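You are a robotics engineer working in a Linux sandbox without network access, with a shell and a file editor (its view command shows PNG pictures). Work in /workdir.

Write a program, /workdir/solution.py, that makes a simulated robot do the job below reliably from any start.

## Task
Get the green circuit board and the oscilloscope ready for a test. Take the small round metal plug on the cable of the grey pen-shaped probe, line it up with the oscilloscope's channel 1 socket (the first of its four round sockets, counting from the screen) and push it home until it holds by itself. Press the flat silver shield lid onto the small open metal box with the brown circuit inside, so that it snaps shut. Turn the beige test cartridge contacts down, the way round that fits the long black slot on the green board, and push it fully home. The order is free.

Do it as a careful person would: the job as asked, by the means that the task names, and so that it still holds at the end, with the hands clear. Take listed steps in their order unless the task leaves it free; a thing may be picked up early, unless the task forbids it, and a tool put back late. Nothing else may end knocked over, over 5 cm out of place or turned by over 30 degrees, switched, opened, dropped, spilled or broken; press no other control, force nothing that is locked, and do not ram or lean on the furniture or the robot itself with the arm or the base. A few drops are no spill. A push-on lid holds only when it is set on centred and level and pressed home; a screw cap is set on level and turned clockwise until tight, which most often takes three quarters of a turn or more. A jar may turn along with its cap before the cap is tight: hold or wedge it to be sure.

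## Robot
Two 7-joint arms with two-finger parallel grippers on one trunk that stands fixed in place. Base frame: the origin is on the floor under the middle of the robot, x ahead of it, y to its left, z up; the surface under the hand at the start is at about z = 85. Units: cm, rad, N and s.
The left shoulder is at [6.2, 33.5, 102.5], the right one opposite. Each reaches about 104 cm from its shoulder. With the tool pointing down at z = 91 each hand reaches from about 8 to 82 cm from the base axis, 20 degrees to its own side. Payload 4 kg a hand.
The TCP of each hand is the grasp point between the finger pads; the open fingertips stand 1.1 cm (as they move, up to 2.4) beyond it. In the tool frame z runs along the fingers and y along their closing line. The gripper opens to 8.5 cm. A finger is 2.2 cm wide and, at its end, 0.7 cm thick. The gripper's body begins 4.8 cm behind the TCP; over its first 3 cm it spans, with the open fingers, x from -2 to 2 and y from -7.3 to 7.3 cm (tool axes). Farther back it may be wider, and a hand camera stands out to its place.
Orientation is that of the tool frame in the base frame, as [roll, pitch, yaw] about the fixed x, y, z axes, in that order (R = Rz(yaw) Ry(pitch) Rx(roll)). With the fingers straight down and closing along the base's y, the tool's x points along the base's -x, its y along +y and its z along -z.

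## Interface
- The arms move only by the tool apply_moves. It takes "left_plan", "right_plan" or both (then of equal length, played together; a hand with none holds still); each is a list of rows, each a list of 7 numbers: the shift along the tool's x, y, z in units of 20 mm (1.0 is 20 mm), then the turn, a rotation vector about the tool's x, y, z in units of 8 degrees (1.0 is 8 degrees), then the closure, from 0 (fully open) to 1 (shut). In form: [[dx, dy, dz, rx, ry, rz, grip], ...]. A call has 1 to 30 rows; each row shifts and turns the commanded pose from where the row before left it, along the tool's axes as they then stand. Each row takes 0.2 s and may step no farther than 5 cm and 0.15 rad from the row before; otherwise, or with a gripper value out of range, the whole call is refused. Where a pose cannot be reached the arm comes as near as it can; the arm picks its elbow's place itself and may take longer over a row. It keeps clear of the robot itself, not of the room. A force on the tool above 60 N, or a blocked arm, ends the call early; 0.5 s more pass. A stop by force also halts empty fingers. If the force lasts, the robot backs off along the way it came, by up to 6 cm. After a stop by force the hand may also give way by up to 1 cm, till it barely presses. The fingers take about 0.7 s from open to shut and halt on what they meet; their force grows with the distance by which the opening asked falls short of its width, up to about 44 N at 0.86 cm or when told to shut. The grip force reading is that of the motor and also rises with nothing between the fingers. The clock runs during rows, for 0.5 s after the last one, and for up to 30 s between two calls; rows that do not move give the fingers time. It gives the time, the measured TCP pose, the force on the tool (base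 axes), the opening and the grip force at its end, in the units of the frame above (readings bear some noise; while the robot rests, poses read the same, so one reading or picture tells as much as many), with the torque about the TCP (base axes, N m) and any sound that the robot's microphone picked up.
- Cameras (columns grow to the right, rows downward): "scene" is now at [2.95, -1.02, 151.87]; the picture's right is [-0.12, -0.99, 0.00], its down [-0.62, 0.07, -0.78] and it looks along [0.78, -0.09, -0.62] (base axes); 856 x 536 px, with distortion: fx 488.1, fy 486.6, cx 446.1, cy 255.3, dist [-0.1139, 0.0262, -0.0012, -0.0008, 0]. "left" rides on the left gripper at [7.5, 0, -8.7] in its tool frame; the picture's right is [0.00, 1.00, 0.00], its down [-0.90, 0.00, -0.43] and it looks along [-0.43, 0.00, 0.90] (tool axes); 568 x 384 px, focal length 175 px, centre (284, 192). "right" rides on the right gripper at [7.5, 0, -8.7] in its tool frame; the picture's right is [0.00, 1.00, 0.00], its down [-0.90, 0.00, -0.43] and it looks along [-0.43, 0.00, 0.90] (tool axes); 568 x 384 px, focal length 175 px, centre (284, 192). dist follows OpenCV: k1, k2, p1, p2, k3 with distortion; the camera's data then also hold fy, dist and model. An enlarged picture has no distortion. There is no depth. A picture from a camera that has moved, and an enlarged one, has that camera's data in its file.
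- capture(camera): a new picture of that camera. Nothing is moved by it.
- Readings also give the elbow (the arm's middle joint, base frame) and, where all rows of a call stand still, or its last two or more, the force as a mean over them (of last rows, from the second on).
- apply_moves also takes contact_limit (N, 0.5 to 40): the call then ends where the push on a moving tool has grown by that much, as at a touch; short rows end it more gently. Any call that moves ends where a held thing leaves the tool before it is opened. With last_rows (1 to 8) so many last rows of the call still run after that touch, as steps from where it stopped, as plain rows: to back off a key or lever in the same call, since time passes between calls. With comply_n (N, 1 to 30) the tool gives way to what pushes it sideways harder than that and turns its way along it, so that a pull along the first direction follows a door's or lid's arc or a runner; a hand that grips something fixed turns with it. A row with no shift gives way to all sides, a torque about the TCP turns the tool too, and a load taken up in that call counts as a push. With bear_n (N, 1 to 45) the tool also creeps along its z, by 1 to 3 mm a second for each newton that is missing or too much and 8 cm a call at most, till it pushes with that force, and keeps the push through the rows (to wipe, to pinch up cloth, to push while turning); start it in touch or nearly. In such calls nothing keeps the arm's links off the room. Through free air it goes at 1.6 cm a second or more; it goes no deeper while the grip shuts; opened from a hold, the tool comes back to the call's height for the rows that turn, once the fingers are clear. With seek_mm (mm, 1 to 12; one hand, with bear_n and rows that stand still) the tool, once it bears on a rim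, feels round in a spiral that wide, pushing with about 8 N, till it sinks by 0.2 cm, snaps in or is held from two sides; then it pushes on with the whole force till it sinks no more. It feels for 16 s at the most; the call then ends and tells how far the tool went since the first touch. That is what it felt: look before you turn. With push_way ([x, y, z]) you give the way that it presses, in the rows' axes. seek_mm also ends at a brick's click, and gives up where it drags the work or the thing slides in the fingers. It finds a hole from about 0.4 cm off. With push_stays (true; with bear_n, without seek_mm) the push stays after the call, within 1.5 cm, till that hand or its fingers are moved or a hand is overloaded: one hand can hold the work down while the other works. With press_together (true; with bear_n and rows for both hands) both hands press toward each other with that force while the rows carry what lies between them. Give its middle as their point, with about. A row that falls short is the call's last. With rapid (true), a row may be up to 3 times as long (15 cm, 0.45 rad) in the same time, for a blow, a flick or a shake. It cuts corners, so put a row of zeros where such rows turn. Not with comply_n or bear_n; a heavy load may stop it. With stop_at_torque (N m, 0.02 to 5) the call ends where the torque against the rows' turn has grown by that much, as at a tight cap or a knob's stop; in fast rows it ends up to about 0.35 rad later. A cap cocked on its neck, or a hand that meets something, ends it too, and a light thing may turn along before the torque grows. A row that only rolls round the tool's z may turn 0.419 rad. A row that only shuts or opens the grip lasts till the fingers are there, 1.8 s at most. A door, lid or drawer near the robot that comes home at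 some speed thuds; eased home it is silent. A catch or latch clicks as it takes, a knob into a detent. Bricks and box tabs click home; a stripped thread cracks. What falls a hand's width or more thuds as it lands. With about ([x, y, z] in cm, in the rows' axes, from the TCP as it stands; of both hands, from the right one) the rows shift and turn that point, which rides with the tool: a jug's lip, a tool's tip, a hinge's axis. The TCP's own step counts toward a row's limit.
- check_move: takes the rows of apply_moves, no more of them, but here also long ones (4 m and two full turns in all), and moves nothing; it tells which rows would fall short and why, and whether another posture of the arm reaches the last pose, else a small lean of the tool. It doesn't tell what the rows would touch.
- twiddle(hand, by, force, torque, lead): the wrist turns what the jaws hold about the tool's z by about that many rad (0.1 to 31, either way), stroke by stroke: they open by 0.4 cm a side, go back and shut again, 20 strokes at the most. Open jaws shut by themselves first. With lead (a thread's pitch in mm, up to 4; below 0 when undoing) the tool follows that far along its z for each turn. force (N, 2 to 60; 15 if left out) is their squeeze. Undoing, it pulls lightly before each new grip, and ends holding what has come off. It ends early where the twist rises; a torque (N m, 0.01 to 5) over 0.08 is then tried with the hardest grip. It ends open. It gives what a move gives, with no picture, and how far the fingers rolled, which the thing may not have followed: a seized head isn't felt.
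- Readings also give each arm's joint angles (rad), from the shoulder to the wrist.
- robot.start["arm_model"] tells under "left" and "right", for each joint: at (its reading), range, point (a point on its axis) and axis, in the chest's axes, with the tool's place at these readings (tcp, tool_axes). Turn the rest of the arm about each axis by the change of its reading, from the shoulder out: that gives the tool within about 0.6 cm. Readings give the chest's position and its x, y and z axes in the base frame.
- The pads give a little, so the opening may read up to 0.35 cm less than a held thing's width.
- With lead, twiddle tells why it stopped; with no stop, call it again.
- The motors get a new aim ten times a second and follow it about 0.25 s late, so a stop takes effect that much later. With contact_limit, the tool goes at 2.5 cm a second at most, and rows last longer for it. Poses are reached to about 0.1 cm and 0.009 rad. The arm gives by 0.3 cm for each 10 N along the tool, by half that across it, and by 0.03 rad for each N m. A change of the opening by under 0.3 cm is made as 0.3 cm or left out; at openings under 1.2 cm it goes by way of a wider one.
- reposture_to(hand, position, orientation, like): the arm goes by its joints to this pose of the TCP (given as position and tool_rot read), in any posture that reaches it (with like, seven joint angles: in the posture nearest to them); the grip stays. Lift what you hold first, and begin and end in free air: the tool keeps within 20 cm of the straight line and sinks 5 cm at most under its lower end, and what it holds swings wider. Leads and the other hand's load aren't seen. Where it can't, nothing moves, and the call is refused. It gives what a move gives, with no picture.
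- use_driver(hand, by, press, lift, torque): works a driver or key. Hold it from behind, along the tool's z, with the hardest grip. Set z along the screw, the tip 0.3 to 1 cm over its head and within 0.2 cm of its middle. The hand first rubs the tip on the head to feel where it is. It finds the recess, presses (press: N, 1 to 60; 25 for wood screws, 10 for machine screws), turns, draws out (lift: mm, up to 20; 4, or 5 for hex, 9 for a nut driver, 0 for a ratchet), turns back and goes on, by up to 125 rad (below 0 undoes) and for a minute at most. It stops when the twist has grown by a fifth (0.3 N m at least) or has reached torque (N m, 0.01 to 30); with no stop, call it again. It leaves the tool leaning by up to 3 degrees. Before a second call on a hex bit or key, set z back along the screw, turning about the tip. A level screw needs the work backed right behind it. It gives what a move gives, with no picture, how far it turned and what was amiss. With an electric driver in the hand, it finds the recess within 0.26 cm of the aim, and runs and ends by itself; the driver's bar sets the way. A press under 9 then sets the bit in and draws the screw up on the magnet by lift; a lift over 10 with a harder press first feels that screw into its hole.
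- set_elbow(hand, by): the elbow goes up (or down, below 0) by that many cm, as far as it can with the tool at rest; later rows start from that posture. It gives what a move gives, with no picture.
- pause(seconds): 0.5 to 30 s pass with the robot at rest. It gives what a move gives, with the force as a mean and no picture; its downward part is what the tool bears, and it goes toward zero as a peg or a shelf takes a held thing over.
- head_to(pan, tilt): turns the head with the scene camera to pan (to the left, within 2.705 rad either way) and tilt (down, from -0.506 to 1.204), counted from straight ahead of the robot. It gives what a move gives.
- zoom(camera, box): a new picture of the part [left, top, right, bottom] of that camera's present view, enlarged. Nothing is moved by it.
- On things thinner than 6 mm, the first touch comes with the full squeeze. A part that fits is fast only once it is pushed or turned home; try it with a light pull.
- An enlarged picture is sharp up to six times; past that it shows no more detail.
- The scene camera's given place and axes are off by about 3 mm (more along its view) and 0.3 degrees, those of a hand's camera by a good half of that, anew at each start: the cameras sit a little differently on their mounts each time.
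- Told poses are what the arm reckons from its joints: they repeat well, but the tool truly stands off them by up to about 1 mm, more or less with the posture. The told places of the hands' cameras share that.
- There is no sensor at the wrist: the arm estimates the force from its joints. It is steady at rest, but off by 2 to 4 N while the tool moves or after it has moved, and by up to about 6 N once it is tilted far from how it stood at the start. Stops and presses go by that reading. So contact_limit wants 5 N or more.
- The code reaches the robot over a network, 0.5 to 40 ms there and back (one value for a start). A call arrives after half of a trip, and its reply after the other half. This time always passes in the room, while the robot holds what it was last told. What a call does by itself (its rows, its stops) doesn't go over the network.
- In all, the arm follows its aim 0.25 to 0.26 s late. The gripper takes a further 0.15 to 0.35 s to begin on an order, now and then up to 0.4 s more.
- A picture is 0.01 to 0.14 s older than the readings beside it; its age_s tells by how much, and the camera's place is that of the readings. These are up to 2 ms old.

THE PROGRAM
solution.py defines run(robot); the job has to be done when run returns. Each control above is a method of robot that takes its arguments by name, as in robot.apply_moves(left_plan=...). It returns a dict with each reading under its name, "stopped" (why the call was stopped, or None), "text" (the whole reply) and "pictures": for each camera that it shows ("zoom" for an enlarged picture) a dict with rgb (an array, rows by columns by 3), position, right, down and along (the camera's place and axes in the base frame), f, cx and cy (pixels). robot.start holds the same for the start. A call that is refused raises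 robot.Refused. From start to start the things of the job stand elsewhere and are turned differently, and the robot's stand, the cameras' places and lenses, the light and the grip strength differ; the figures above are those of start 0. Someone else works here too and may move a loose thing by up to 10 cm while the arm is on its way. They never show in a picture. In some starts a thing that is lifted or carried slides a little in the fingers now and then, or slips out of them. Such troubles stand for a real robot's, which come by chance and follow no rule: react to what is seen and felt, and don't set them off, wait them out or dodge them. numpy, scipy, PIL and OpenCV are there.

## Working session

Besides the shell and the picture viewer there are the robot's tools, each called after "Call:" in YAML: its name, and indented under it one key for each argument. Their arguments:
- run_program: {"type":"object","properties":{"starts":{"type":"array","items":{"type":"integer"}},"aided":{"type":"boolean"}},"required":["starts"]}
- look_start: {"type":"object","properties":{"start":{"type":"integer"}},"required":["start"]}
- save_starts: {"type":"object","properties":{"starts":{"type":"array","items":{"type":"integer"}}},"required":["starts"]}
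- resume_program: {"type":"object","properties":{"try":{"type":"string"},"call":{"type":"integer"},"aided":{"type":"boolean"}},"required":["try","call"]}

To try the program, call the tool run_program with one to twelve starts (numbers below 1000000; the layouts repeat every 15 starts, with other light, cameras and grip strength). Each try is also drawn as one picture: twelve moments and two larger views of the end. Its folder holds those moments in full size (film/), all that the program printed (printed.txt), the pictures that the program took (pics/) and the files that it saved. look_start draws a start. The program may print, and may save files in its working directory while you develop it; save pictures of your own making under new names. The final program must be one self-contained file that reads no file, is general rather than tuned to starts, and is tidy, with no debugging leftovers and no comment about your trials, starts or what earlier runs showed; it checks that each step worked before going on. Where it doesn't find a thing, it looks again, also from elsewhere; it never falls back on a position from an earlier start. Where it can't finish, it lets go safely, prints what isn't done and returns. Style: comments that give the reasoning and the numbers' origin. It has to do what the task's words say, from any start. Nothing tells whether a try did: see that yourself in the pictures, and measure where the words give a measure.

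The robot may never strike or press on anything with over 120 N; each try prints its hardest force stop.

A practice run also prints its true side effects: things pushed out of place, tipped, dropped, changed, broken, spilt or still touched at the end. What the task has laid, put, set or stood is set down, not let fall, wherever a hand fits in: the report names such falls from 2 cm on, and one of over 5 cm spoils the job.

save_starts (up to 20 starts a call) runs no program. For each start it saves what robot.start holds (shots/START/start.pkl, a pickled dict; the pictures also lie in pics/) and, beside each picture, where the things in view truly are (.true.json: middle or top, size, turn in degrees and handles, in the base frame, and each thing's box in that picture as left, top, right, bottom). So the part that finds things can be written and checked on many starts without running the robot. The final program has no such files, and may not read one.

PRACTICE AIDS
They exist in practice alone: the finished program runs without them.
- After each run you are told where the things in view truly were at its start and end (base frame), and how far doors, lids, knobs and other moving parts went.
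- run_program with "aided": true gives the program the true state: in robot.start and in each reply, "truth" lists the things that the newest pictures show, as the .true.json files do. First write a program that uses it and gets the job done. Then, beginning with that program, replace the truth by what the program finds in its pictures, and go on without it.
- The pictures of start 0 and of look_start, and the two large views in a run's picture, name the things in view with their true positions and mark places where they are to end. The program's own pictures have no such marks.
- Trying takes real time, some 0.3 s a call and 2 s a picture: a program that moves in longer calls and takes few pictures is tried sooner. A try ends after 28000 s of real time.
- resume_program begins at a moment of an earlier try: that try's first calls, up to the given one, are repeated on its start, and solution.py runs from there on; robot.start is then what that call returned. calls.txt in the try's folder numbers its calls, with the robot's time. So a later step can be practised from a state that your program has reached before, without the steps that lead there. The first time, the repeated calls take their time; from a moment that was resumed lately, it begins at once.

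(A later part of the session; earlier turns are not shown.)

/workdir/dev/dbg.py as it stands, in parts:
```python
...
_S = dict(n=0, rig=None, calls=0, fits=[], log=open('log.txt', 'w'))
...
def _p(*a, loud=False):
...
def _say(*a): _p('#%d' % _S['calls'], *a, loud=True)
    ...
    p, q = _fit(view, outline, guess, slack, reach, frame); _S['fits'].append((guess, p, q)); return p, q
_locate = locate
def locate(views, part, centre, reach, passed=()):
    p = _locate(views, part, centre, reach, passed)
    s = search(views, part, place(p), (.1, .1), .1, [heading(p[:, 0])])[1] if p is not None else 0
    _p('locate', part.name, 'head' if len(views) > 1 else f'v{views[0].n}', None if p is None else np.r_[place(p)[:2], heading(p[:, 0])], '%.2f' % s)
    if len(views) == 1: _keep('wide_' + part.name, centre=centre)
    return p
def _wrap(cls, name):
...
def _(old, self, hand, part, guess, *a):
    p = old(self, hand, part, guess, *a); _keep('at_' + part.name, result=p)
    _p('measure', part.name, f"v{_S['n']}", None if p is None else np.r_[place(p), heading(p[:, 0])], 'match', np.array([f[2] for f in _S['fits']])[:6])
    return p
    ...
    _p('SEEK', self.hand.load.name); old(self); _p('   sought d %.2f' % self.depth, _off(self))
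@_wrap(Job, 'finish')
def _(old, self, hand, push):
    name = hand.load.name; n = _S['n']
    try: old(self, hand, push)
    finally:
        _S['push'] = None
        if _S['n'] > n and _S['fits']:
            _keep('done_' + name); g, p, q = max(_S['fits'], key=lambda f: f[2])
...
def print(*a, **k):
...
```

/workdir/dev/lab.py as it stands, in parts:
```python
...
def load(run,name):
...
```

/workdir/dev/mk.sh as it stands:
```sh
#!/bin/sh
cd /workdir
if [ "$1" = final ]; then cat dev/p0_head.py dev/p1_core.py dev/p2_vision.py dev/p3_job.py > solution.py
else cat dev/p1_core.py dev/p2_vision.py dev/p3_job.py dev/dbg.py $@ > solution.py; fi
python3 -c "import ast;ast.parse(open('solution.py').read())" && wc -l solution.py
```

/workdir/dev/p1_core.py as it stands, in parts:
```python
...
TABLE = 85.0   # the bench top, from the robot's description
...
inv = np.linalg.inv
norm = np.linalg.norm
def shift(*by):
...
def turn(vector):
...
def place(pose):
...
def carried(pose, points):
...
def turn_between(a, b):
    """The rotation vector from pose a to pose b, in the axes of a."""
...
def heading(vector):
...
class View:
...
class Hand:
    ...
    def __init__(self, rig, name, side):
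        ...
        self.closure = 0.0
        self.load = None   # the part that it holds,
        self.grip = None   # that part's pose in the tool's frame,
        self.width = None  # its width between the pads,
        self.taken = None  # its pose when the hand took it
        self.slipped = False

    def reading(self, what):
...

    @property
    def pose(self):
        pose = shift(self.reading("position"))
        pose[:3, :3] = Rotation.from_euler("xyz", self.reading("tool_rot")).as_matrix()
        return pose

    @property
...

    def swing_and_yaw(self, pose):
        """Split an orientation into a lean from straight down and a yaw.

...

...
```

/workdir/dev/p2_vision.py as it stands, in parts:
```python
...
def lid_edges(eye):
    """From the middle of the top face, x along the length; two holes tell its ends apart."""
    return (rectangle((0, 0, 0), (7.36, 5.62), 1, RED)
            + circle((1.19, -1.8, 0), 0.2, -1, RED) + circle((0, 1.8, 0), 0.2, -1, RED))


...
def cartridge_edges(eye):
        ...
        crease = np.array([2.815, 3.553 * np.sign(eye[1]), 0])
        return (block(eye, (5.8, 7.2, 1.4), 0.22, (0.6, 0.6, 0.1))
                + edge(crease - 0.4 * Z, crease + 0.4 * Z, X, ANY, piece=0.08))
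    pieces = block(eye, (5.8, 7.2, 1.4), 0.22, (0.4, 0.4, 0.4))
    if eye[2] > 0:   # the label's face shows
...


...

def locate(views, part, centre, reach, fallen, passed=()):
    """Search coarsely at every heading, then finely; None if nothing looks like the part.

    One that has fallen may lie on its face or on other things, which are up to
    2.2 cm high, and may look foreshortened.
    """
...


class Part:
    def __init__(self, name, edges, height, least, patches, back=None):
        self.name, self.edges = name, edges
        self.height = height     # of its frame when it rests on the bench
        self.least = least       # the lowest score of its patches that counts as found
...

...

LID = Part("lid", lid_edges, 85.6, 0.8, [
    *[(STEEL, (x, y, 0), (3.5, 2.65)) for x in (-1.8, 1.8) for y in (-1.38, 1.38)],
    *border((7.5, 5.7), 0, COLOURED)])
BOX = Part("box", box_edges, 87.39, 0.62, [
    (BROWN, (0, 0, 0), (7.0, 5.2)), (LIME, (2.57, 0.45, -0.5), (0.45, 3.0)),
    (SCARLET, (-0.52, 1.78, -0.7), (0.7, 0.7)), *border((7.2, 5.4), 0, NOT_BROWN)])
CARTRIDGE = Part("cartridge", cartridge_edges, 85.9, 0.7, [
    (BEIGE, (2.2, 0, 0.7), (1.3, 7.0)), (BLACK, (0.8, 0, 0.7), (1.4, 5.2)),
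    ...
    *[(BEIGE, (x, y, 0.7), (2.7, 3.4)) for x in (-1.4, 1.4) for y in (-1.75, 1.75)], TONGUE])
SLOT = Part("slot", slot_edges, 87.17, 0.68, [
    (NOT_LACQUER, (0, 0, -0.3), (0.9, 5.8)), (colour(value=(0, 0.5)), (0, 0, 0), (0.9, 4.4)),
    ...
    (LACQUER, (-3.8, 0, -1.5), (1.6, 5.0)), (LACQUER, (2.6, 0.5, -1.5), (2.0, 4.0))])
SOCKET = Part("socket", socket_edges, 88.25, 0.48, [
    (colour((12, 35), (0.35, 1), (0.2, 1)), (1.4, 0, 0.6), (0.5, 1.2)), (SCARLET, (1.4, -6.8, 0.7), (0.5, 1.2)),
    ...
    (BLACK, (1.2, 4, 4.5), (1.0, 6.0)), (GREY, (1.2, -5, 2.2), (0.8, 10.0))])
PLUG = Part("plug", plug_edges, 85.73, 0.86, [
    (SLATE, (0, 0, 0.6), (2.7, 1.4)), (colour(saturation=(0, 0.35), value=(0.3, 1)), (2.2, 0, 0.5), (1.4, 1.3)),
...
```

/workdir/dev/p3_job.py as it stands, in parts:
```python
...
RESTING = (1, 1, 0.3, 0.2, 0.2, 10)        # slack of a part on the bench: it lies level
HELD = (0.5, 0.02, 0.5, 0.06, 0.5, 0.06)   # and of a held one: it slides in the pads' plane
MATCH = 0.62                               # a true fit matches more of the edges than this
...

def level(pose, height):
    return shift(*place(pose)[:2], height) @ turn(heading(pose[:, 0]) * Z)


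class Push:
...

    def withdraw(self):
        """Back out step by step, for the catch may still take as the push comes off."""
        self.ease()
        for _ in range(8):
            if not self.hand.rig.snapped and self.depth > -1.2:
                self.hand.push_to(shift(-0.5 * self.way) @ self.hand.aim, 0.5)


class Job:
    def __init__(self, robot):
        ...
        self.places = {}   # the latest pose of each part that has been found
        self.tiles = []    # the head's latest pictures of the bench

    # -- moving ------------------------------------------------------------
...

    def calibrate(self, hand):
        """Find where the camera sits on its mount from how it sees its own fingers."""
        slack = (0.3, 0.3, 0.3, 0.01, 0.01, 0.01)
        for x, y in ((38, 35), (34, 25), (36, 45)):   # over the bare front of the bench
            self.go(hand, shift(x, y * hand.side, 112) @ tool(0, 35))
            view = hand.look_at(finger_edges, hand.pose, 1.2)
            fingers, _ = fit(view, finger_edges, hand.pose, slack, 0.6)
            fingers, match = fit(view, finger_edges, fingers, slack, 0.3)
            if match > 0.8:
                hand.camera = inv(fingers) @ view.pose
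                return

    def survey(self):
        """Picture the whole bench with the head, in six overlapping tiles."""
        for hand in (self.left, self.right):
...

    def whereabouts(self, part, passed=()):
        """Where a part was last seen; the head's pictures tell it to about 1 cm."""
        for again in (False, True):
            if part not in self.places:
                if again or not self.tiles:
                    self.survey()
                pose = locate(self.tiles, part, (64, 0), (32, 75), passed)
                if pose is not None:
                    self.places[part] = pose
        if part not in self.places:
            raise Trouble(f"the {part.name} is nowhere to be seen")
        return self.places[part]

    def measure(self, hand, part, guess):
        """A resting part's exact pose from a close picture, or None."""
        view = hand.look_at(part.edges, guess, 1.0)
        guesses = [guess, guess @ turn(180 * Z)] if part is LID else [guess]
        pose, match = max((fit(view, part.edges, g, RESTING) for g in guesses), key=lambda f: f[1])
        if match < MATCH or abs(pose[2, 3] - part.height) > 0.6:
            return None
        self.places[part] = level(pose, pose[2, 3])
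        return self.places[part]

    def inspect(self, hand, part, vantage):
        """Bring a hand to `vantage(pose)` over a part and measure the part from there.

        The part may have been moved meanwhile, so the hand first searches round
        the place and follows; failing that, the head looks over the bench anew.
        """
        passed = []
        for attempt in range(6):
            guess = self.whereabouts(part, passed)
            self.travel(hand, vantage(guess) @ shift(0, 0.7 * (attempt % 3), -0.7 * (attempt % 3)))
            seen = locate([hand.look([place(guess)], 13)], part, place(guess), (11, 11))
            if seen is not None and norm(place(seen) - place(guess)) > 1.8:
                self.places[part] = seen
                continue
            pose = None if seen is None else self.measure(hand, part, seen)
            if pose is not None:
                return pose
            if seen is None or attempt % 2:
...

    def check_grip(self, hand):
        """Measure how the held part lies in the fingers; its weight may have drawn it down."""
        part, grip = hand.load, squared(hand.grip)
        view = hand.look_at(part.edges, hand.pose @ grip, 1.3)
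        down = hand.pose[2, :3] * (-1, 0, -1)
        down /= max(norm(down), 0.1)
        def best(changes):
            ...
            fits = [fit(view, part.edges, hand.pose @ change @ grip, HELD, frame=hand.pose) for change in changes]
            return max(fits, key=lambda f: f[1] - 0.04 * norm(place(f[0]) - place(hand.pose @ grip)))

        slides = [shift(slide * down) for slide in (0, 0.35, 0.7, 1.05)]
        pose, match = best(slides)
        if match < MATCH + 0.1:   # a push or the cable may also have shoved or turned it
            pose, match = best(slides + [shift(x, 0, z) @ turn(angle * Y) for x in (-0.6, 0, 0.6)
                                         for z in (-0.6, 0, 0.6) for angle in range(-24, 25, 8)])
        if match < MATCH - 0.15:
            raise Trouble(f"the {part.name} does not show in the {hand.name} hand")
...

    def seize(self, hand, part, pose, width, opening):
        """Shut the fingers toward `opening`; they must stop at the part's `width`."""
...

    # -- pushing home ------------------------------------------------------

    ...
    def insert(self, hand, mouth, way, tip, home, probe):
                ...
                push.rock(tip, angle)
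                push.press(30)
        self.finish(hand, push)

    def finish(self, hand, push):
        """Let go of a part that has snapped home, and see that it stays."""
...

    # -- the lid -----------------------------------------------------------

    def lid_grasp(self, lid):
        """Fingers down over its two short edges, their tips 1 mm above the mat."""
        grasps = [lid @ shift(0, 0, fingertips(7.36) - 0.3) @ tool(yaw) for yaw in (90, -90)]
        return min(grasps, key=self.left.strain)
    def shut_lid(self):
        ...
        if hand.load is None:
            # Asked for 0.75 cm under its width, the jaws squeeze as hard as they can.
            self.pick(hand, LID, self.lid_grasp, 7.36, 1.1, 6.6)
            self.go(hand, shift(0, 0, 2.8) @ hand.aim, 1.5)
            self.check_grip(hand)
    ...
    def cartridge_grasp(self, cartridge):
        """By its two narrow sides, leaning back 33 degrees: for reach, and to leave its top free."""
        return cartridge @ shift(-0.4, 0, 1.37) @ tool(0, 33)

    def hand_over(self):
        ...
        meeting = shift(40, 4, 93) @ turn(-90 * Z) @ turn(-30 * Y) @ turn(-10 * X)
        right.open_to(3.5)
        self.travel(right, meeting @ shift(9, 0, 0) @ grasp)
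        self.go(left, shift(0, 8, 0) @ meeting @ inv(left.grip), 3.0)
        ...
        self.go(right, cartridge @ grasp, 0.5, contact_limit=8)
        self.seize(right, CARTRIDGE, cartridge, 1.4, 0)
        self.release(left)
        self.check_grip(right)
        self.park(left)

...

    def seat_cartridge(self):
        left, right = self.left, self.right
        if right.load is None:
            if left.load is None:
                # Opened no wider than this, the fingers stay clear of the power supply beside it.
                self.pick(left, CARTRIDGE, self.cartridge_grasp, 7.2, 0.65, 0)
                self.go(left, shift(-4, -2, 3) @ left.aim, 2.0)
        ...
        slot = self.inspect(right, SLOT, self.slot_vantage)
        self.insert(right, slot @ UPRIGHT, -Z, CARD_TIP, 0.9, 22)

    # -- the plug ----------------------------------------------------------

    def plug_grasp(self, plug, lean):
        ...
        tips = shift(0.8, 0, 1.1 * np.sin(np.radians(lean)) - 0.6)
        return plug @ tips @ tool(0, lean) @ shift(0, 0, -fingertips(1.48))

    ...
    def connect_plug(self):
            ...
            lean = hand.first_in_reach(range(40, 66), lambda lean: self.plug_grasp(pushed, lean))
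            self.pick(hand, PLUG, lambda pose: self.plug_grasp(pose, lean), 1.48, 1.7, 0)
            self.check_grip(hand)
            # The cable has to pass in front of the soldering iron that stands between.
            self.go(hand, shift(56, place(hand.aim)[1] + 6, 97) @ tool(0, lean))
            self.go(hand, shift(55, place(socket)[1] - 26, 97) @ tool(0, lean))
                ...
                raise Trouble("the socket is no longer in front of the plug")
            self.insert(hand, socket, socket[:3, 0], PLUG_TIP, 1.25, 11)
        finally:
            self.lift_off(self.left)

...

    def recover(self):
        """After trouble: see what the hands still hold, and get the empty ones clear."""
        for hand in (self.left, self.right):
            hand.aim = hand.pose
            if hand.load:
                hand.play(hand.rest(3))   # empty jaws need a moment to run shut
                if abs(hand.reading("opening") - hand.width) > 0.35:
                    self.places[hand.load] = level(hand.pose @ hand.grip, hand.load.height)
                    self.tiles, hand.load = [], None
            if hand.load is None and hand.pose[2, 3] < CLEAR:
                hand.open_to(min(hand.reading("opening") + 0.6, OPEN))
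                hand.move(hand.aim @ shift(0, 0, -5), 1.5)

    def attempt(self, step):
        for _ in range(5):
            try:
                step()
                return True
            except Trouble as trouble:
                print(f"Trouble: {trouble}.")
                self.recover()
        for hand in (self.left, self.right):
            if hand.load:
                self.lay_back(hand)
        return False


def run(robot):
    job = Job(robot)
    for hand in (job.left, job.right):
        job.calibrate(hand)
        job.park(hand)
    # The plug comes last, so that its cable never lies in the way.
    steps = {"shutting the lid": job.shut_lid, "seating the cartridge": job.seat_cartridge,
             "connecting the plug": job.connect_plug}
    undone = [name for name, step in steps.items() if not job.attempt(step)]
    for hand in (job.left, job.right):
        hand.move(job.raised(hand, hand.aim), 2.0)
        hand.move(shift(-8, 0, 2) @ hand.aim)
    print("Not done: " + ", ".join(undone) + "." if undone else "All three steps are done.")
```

```bash
cd /workdir && cat > dev/sub.py <<'E'
def sub(path,pairs):
    s=open(path).read()
    for a,b in pairs:
        assert s.count(a)==1,(path,a,s.count(a))
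        s=s.replace(a,b)
    open(path,'w').write(s)
def between(path,start,end,new):
    s=open(path).read(); assert s.count(start)==1,(start,s.count(start)); i=s.index(start); j=s.index(end,i) if end else len(s)
    open(path,'w').write(s[:i]+new+s[j:])
E
python3 - <<'E'
exec(open('/workdir/dev/sub.py').read())
sub('dev/p1_core.py',[('''        self.load = None   # the part that it holds,
        self.grip = None   # that part's pose in the tool's frame,
        self.width = None  # its width between the pads,
        self.taken = None  # its pose when the hand took it
        self.slipped = False
''','''        self.load = None      # the part that it holds,
        self.grip = None      # that part's pose in the tool's frame,
        self.slipped = False  # and whether the robot has felt it leave
'''),
('''    def swing_and_yaw(self, pose):''','''    @property
    def width(self):
        """How wide the load is between the pads."""
        return self.load.size[abs(self.grip[1, :3]).argmax()]

    def swing_and_yaw(self, pose):'''),
])
sub('dev/p2_vision.py',[('''    def __init__(self, name, edges, height, least, patches, back=None):
        self.name, self.edges = name, edges
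''','''    def __init__(self, name, edges, size, height, least, patches, back=None):
        self.name, self.edges = name, edges
        self.size = size         # along the axes of its frame, if a hand is to take it
'''),
('lid_edges, 85.6,','lid_edges, (7.36, 5.62, 0.4), 85.6,'),('box_edges, 87.39','box_edges, None, 87.39'),
('cartridge_edges, 85.9','cartridge_edges, (5.8, 7.2, 1.4), 85.9'),('slot_edges, 87.17','slot_edges, None, 87.17'),
('socket_edges, 88.25','socket_edges, None, 88.25'),('plug_edges, 85.73','plug_edges, (2.7, 1.48, 1.48), 85.73'),
("rectangle((0, 0, 0), (7.36, 5.62), 1, RED)","rectangle((0, 0, 0), LID.size[:2], 1, RED)"),
("(block(eye, (5.8, 7.2, 1.4), 0.22, (0.6, 0.6, 0.1))","(block(eye, CARTRIDGE.size, 0.22, (0.6, 0.6, 0.1))"),
("block(eye, (5.8, 7.2, 1.4), 0.22, (0.4, 0.4, 0.4))","block(eye, CARTRIDGE.size, 0.22, (0.4, 0.4, 0.4))"),
])
P='dev/p3_job.py'
sub(P,[('''HELD = (0.5''','''FALLEN = (1, 1, 1.5, 15, 15, 10)           # of one that has fallen: it may lie tilted
HELD = (0.5'''),
('''def level(pose, height):
    return shift(*place(pose)[:2], height) @ turn(heading(pose[:, 0]) * Z)
''','''def face_up(pose):
    return pose if pose[2, 2] > 0 else pose @ turn(180 * X)


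def tilt(pose):
    return np.degrees(np.arccos(min(abs(pose[2, 2]), 1)))


def levelled(pose):
    return shift(place(pose)) @ turn(heading(pose[:, 0]) * Z) @ inv(face_up(pose)) @ pose
'''),
('''        self.tiles = []    # the head's latest pictures of the bench
''','''        self.fallen = {}   # where each part that got loose was last held
        self.tiles = []    # the head's latest pictures of the bench
'''),
])
between(P,'    def calibrate(self, hand):','    def survey(','''    def calibrate(self, hand):
        """Find where the camera sits on its mount from how it sees its own fingers."""
        slack = (0.3, 0.3, 0.3, 0.01, 0.01, 0.01)
        best = MATCH
        for x, y in ((38, 35), (34, 25), (36, 45)):   # over the bare front of the bench
            if best < 0.85:
                hand.move(shift(x, y * hand.side, 112) @ tool(0, 35))
                view = hand.look_at(finger_edges, hand.pose, 1.2)
                fingers, _ = fit(view, finger_edges, hand.pose, slack, 0.6)
                fingers, match = fit(view, finger_edges, fingers, slack, 0.3)
                if match > best:
                    best, hand.camera = match, inv(fingers) @ view.pose

''')
between(P,'    def whereabouts(','    def check_grip(','''    def whereabouts(self, part, passed=()):
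        """Where a part was last seen; the head's pictures tell it to about 1 cm."""
        for again in (False, True):
            if part not in self.places:
                if again or not self.tiles:
                    self.survey()
                fallen = part in self.fallen
                region = (self.fallen[part], (18, 18)) if fallen and not again else ((60, 0), (36, 75))
                pose = locate(self.tiles, part, *region, fallen, passed)
                if pose is not None:
                    self.places[part] = pose
        if part not in self.places:
            raise Trouble(f"the {part.name} is nowhere to be seen")
        return self.places[part]

    def measure(self, hand, part, *guesses):
        """A resting part's exact pose from a close picture, or None."""
        view = hand.look_at(part.edges, guesses[0], 1.0)
        if part in self.fallen:
            guesses = [fit(view, part.edges, guess @ turn(18 * axis), FALLEN, 0.7)[0]
                       for guess in guesses for axis in (0 * X, X, -X, Y, -Y)] + list(guesses)
        fits = [fit(view, part.edges, guess, RESTING) for guess in guesses]
        pose, match = max(fits, key=lambda f: f[1] - 0.002 * tilt(f[0]))
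        if match < MATCH or not -0.6 < pose[2, 3] - part.height < (4 if part in self.fallen else 0.6):
            return None
        self.places[part] = levelled(pose) if tilt(pose) < 3 else pose
        return self.places[part]

    def inspect(self, hand, part, vantage):
        """Bring a hand to `vantage(pose)` over a part and measure the part from there.

        The part may have been moved meanwhile, so the hand first searches round
        the place and follows; failing that, the head looks over the bench anew.
        """
        passed = []
        for attempt in range(6):
            guess = self.whereabouts(part, passed)
            self.travel(hand, vantage(guess) @ shift(0, 0.7 * (attempt % 3), -0.7 * (attempt % 3)))
            seen = locate([hand.look([place(guess)], 13)], part, place(guess), (11, 11), part in self.fallen)
            if seen is not None and norm((place(seen) - place(guess))[:2]) > 1.8:
                self.places[part] = seen
                continue
            ends = (0, 180) if part is LID else (0,)   # its patches look alike both ways round
            pose = None if seen is None else self.measure(hand, part, *[seen @ turn(end * Z) for end in ends])
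            if pose is not None:
                return pose
            if seen is None or attempt % 2:
                passed = [place(guess)] if attempt % 2 and not passed else []
                del self.places[part]
                self.tiles = []
        raise Trouble(f"the {part.name} cannot be made out")

    def lose(self, part, pose):
        """A part has got loose at `pose`: it has to be looked for anew."""
        self.fallen[part] = place(pose)
        self.places.pop(part, None)
        self.tiles = []

''')
sub(P,[('''            return max(fits, key=lambda f: f[1] - 0.04 * norm(place(f[0]) - place(hand.pose @ grip)))
''','''            return max(fits, key=lambda f: f[1] - 0.04 * norm(place(inv(known) @ f[0]))
                       - 0.002 * norm(turn_between(known, f[0])))
'''),('''        view = hand.look_at(part.edges, hand.pose @ grip, 1.3)
''','''        known = hand.pose @ grip
        view = hand.look_at(part.edges, known, 1.3)
'''),("if match < MATCH + 0.1:   # a push","if match < 0.78:   # a push"),("if match < MATCH - 0.15:","if match < MATCH - 0.1:")])
between(P,'    def seize(','    # -- pushing home','''    def seize(self, hand, part, pose):
        """Shut the fingers on a part; they must stop at its width."""
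        hand.load, hand.grip, hand.slipped = part, squared(inv(hand.pose) @ pose), False
        # 0.75 cm under the lid's width gives nearly the full force, and spares the box if the lid slips.
        hand.open_to(hand.width - 0.75 if part is LID else 0)
        if abs(hand.reading("opening") - hand.width) > 0.35:   # what the pads may give
            hand.load = None
            raise Trouble(f"the {hand.name} hand missed the {part.name}")

    def take(self, hand, part, pose, grasp, gap):
        """Take a part that lies at `pose`, with the tool at `grasp` and `gap` cm to spare.

        The parts are low, so the open fingers feel for the bench and then rise by
        as much as their tips will swing down in shutting.
        """
        hold = inv(pose) @ grasp
        width = part.size[abs(hold[:3, 1]).argmax()]
        hand.open_to(width + gap)
        self.go(hand, grasp @ shift(0, 0, -3.5), 2.0)
        pose = self.measure(hand, part, pose)
        if pose is None:
            raise Trouble(f"the {part.name} is no longer under the hand")
        grasp = pose @ hold
        up = Z - grasp[2, 1] * grasp[:3, 1]   # in the pads' plane
        self.go(hand, shift(1.6 * up) @ grasp, 1.0)
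        swing = (fingertips(width) - fingertips(width + gap)) * -grasp[2, 2]
        if (hand.move(shift(0.2 * up) @ grasp, 0.4, contact_limit=8)
                or hand.move(shift(-(swing + 0.8) * up) @ grasp, 0.12, contact_limit=5)):
            grasp = shift((swing + 0.1) * up) @ hand.aim
        hand.move(grasp, 0.2)
        self.seize(hand, part, pose)
        self.go(hand, shift(0, 0, 1.0) @ hand.aim, 0.8)

    @staticmethod
    def rescue_grasp(hand, part, pose):
        """As steep as the arm reaches, the camera never low; the lid across its more level axis."""
        lengthwise = part is LID and abs(pose[2, 0]) < abs(pose[2, 1]) + 0.1
        reach = fingertips(part.size[0 if lengthwise else 1])
        grasps = [face_up(pose) @ shift(0, 0, -0.3) @ tool(yaw + 90 * lengthwise, lean) @ shift(0, 0, -reach)
                  for lean in range(0, 61, 5) for yaw in (0, 180)]
        return hand.first_in_reach(sorted((g for g in grasps if g[2, 0] > -0.15), key=tilt))

    def pick(self, hand, part, grasp, gap):
        """Find a part and take it; `grasp(pose)` gives the tool's pose for it.

        One that has fallen awkwardly is first taken from above and laid straight.
        """
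        back = shift(-2, 0, -8)
        hand.open_to(max(part.size[:2]) + gap)
        if part in self.fallen:
            pose = self.inspect(hand, part, lambda pose: self.rescue_grasp(hand, part, pose) @ back)
            if tilt(pose) > 8 or tilt(grasp(pose)) > 40 or hand.strain(grasp(pose)) > 0.95:
                self.take(hand, part, pose, self.rescue_grasp(hand, part, pose), max(gap, 1.1))
                self.lay_down(hand)
        pose = self.inspect(hand, part, lambda pose: grasp(pose) @ back)
        self.take(hand, part, pose, grasp(pose), gap)

    def release(self, hand, back=5):
        """Open a little wider than the part and draw back along the fingers."""
        hand.open_to(hand.width + (0.6 if hand.width > 5 else 1.6))
        hand.load, hand.aim = None, hand.pose
        hand.move(hand.aim @ shift(0, 0, -back), 1.0)

    def lay_down(self, hand):
        """Set the load down on the bare front of the bench, pointing to the middle."""
        part = hand.load
        slope = 30 if abs(hand.grip[1, 2]) > 0.5 else 0   # a finger under it needs room
        lying = turn(-slope * Y) @ turn(180 * (hand.grip[2, 2] > 0.3) * X) @ inv(hand.grip)
        goals = [shift(37, 20 * hand.side, 91) @ turn(yaw * hand.side * Z) @ lying for yaw in (-90, 90)]
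        try:
            self.go(hand, self.raised(hand, hand.aim, hand.aim[2, 3] + 5), 2.0)
            self.travel(hand, hand.first_in_reach(goals))
        except Trouble:
            if hand.slipped:
                raise
        hand.move(shift(0, 0, TABLE - hand.aim[2, 3]) @ hand.aim, 0.4, contact_limit=5)
        self.lose(part, hand.pose @ hand.grip)
        self.release(hand)

''')
between(P,'''        self.finish(hand, push)

    def finish(''','    # -- the lid','''        push.finish()

    def let_go(self, hand):
        """Let go of a part that has snapped home, and see that it stays."""
        part, pose = hand.load, hand.pose @ hand.grip
        self.release(hand, 3)
        _, match = fit(hand.look_at(part.edges, pose, 1.3), part.edges, pose, (0.3, 0.3, 0.3, 1, 1, 1), 0.5)
        if not self.rig.snapped or match < MATCH - 0.2:
            self.lose(part, pose)
            raise Trouble(f"the {part.name} does not stay")

''')
sub(P,[('''    def withdraw(self):
        """Back out step by step, for the catch may still take as the push comes off."""
''','''    def finish(self):
        """Ease off; with no snap back out step by step, for the catch may still take."""
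'''),('''                self.hand.push_to(shift(-0.5 * self.way) @ self.hand.aim, 0.5)
''','''                self.hand.push_to(shift(-0.5 * self.way) @ self.hand.aim, 0.5)
        if not self.hand.rig.snapped:
            raise Trouble(f"the {self.hand.load.name} did not snap home")
'''),
('''            # Asked for 0.75 cm under its width, the jaws squeeze as hard as they can.
            self.pick(hand, LID, self.lid_grasp, 7.36, 1.1, 6.6)
''','''            self.pick(hand, LID, self.lid_grasp, 1.1)
'''),("fingertips(7.36)","fingertips(LID.size[0])"),
('''        push.press(30)
        self.finish(hand, push)
''','''        push.press(30)
        push.finish()
        self.let_go(hand)
'''),
("return cartridge @ shift(-0.4, 0, 1.37) @ tool(0, 33)","return face_up(cartridge) @ shift(-0.4, 0, 1.37) @ tool(0, 33)"),
('''        right.open_to(3.5)
''','''        if left.grip[2, 2] > 0:   # it was lying on its face
            meeting = meeting @ turn(180 * X)
        right.open_to(3.5)
'''),
('''        self.seize(right, CARTRIDGE, cartridge, 1.4, 0)
        self.release(left)
        self.check_grip(right)
''','''        self.seize(right, CARTRIDGE, cartridge)
        self.release(left)
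'''),
('''    def seat_cartridge(self):
        left, right = self.left, self.right
''','''    def clear_socket(self, socket):
        """If the seated cartridge bars the way to the socket, slide the board aside by it.

        The hand with the plug is 13 cm wide, and lower than the cartridge's top
        within 12 cm of the socket. The board goes well under the 5 cm that it may.
        """
        hand = self.right
        corners = carried(inv(socket) @ hand.pose @ hand.grip, [(0, y, z) for y in (-3.6, 3.6) for z in (-0.7, 0.7)])
        side = np.sign(corners[:, 1].mean())
        overlap = (7 - side * corners[corners[:, 0] > -12, 1]).max(initial=0)
        if overlap > 0:
            hand.move(shift(side * min(overlap, 3.2) * socket[:3, 1]) @ hand.aim, 0.3, contact_limit=12)

    def seat_cartridge(self):
        left, right = self.left, self.right
        socket = self.whereabouts(SOCKET)
'''),
("self.pick(left, CARTRIDGE, self.cartridge_grasp, 7.2, 0.65, 0)","self.pick(left, CARTRIDGE, self.cartridge_grasp, 0.65)"),
('''CARD_TIP, 0.9, 22)
''','''CARD_TIP, 0.9, 22)
        self.clear_socket(socket)
        self.let_go(right)
'''),
("fingertips(1.48)","fingertips(PLUG.size[1])"),
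("self.plug_grasp(pose, lean), 1.48, 1.7, 0)","self.plug_grasp(pose, lean), 1.7)"),
("self.go(hand, shift(56, place(hand.aim)[1] + 6, 97) @ tool(0, lean))","self.go(hand, shift(min(56 - hand.aim[0, 3], 0), 6, 97 - hand.aim[2, 3]) @ hand.aim)"),
('''PLUG_TIP, 1.25, 11)
''','''PLUG_TIP, 1.25, 11)
            self.let_go(hand)
'''),
])
between(P,'    def recover(self):',None,'''    def recover(self):
        """After trouble: see what the hands still hold, and get the empty ones clear."""
        for hand in (self.left, self.right):
            hand.aim = hand.pose
            if hand.load:
                hand.play(hand.rest(3))   # empty jaws need a moment to run shut
                if hand.slipped or abs(hand.reading("opening") - hand.width) > 0.35:
                    self.lose(hand.load, hand.pose @ hand.grip)
                    hand.load = None
            if hand.load is None and hand.pose[2, 3] < CLEAR:
                hand.open_to(hand.reading("opening") + 1.0)
                hand.move(hand.aim @ shift(0, 0, -5), 1.5)

    def start_afresh(self):
        for hand in (self.left, self.right):
            if hand.load:
                self.lay_down(hand)

    def attempt(self, action):
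        try:
            action()
        except Trouble as trouble:
            print(f"Trouble: {trouble}.")
            with contextlib.suppress(Trouble):
                self.recover()
            return False
        return True

    def complete(self, step):
        """Four tries with the grip that there is, and four more after laying the part down."""
        for _ in range(2):
            if any(self.attempt(step) for _ in range(4)):
                return True
            self.attempt(self.start_afresh)
        return False

    def get_ready(self):
        for hand in (self.left, self.right):
            self.calibrate(hand)
            self.park(hand)

    def get_clear(self):
        for hand in (self.left, self.right):
            hand.move(self.raised(hand, hand.aim), 2.0)
            hand.move(shift(-8, 0, 2) @ hand.aim)


def run(robot):
    job = Job(robot)
    job.attempt(job.get_ready)
    # The plug comes last, so that its cable never lies in the way.
    steps = {"shutting the lid": job.shut_lid, "seating the cartridge": job.seat_cartridge,
             "connecting the plug": job.connect_plug}
    undone = [name for name, step in steps.items() if not job.complete(step)]
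    job.attempt(job.get_clear)
    print("Not done: " + ", ".join(undone) + "." if undone else "All three steps are done.")
''')
sub('dev/dbg.py',[('''def locate(views, part, centre, reach, passed=()):
    p = _locate(views, part, centre, reach, passed)
    s = search(views, part, place(p), (.1, .1), .1, [heading(p[:, 0])])[1] if p is not None else 0
    _p('locate', part.name, 'head' if len(views) > 1 else f'v{views[0].n}', None if p is None else np.r_[place(p)[:2], heading(p[:, 0])], '%.2f' % s)
''','''def locate(views, part, centre, reach, fallen, passed=()):
    _S['scores'] = []
    p = _locate(views, part, centre, reach, fallen, passed)
    _p('locate', part.name, 'head' if len(views) > 1 else f'v{views[0].n}', None if p is None else np.r_[place(p), heading(p[:, 0]), p[2, 2]], np.array(_S['scores'][1::2]))
'''),
('''_locate = locate
''','''_search = search
def search(*a):
    r = _search(*a); _S['scores'].append(r[1]); return r
_locate = locate
'''),
("np.r_[place(p), heading(p[:, 0])], 'match', np.array([f[2] for f in _S['fits']])[:6])","np.r_[place(p), heading(p[:, 0]), tilt(p)], 'match', np.array(sorted(f[2] for f in _S['fits'])[::-1])[:4])"),
('''@_wrap(Job, 'finish')
def _(old, self, hand, push):
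    name = hand.load.name; n = _S['n']
    try: old(self, hand, push)
    finally:
        _S['push'] = None
''','''@_wrap(Push, 'finish')
def _(old, self):
    try: old(self)
    finally: _S['push'] = None
@_wrap(Job, 'clear_socket')
def _(old, self, socket):
    a = self.right.pose; f = self.right.force; old(self, socket); _p('board slid', place(self.right.pose) - place(a), self.right.force - f)
@_wrap(Job, 'lay_down')
def _(old, self, hand):
    _p('LAY DOWN', hand.load.name); old(self, hand)
@_wrap(Job, 'let_go')
def _(old, self, hand):
    name = hand.load.name; n = _S['n']
    try: old(self, hand)
    finally:
'''),
])
E
grep -n "fingertips\|open_to" dev/p3_job.py; sh dev/mk.sh; python3 -c "
exec(open('/workdir/solution.py').read().split('# ------------------------------------------------------------ development')[0])
p=turn((2,1,40))@turn(180*X); print(levelled(shift(1,2,3)@p).round(2))"; rm -f log.txt
```

```text
254:        hand.open_to(hand.width - 0.75 if part is LID else 0)
267:        hand.open_to(width + gap)
275:        swing = (fingertips(width) - fingertips(width + gap)) * -grasp[2, 2]
287:        reach = fingertips(part.size[0 if lengthwise else 1])
298:        hand.open_to(max(part.size[:2]) + gap)
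309:        hand.open_to(hand.width + (0.6 if hand.width > 5 else 1.6))
373:        grasps = [lid @ shift(0, 0, fingertips(LID.size[0]) - 0.3) @ tool(yaw) for yaw in (90, -90)]
414:        right.open_to(3.5)
474:        return plug @ tips @ tool(0, lean) @ shift(0, 0, -fingertips(PLUG.size[1]))
479:        top = hand.first_in_reach([socket @ shift(4.3, 6, 14.4) @ tool(-35, lean) @ shift(0, 0, -fingertips(0))
481:        hand.open_to(0)
526:                hand.open_to(hand.reading("opening") + 1.0)
1288 solution.py
[[ 0.77  0.64 -0.    1.  ]
 [ 0.64 -0.77  0.    2.  ]
 [-0.   -0.   -1.    3.  ]
 [ 0.    0.    0.    1.  ]]
```

```bash
cd /workdir && cat > dev/inj.py <<'E'

# ---- dev: staged drops
import os
_N = int(os.getcwd().split('start')[-1]) if 'start' in os.getcwd() else -1
_PLAN = {0: ('lid', .5, .4, 8), 1: ('lid', 0, 3.7, 10), 2: ('lid', 4.7, .5, 5), 3: ('lid', 3.4, -2.8, 25), 5: ('lid', -.5, -3.4, -20),
         4: ('none',), 6: ('cartL', .5), 7: ('cartL', 1), 8: ('cartR', .45), 9: ('cartR', 1), 10: ('plug', 1), 11: ('plug', 2), 12: ('plug', 3), 13: ('cartR', .3), 14: ('cartR', .8)}
_I = _PLAN[_N % 15]; _S['done'] = False
def _drop(hand):
    _S['done'] = True; _say('STAGED DROP', _I, place(hand.pose))
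    hand.open_to(hand.width + 1); hand.play(hand.rest(3)); hand.slipped = True
    raise Trouble('staged drop')
@_wrap(Job, 'line_up')
def _(old, self, hand, target, way):
    if _I[0] == 'lid' and hand.load is LID and not _S['done']:
        self.go(hand, shift(0, 0, 1.8) @ target @ shift(_I[1], _I[2], 0) @ turn(_I[3] * Z) @ inv(hand.grip)); _drop(hand)
    old(self, hand, target, way)
@_wrap(Job, 'go')
def _(old, self, hand, goal, *a, **k):
    far = norm((place(goal) - place(hand.aim))[:2]) > 12
    kind = {(CARTRIDGE, 'left'): 'cartL', (CARTRIDGE, 'right'): 'cartR', (PLUG, 'right'): 'plug'}.get((hand.load, hand.name))
    if far and not _S['done'] and kind == _I[0]:
        if kind == 'plug':
            _S['leg'] = _S.get('leg', 0) + 1
            if _S['leg'] == _I[1]: old(self, hand, goal, *a, **k); _drop(hand)
        else:
            rows = hand.rows_to(goal, 3.0); hand.play(rows[:int(len(rows) * _I[1] + .5)]); hand.aim = hand.pose; _drop(hand)
    old(self, hand, goal, *a, **k)
_whole = _run
def _run(robot):
    if _I[0] == 'none': return _whole(robot)
    job = Job(robot); job.attempt(job.get_ready)
    _say('result', job.complete({'lid': job.shut_lid, 'cartL': job.seat_cartridge, 'cartR': job.seat_cartridge, 'plug': job.connect_plug}[_I[0]]))
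    job.attempt(job.get_clear)
E
sh dev/mk.sh dev/inj.py
```

```text
1321 solution.py
```

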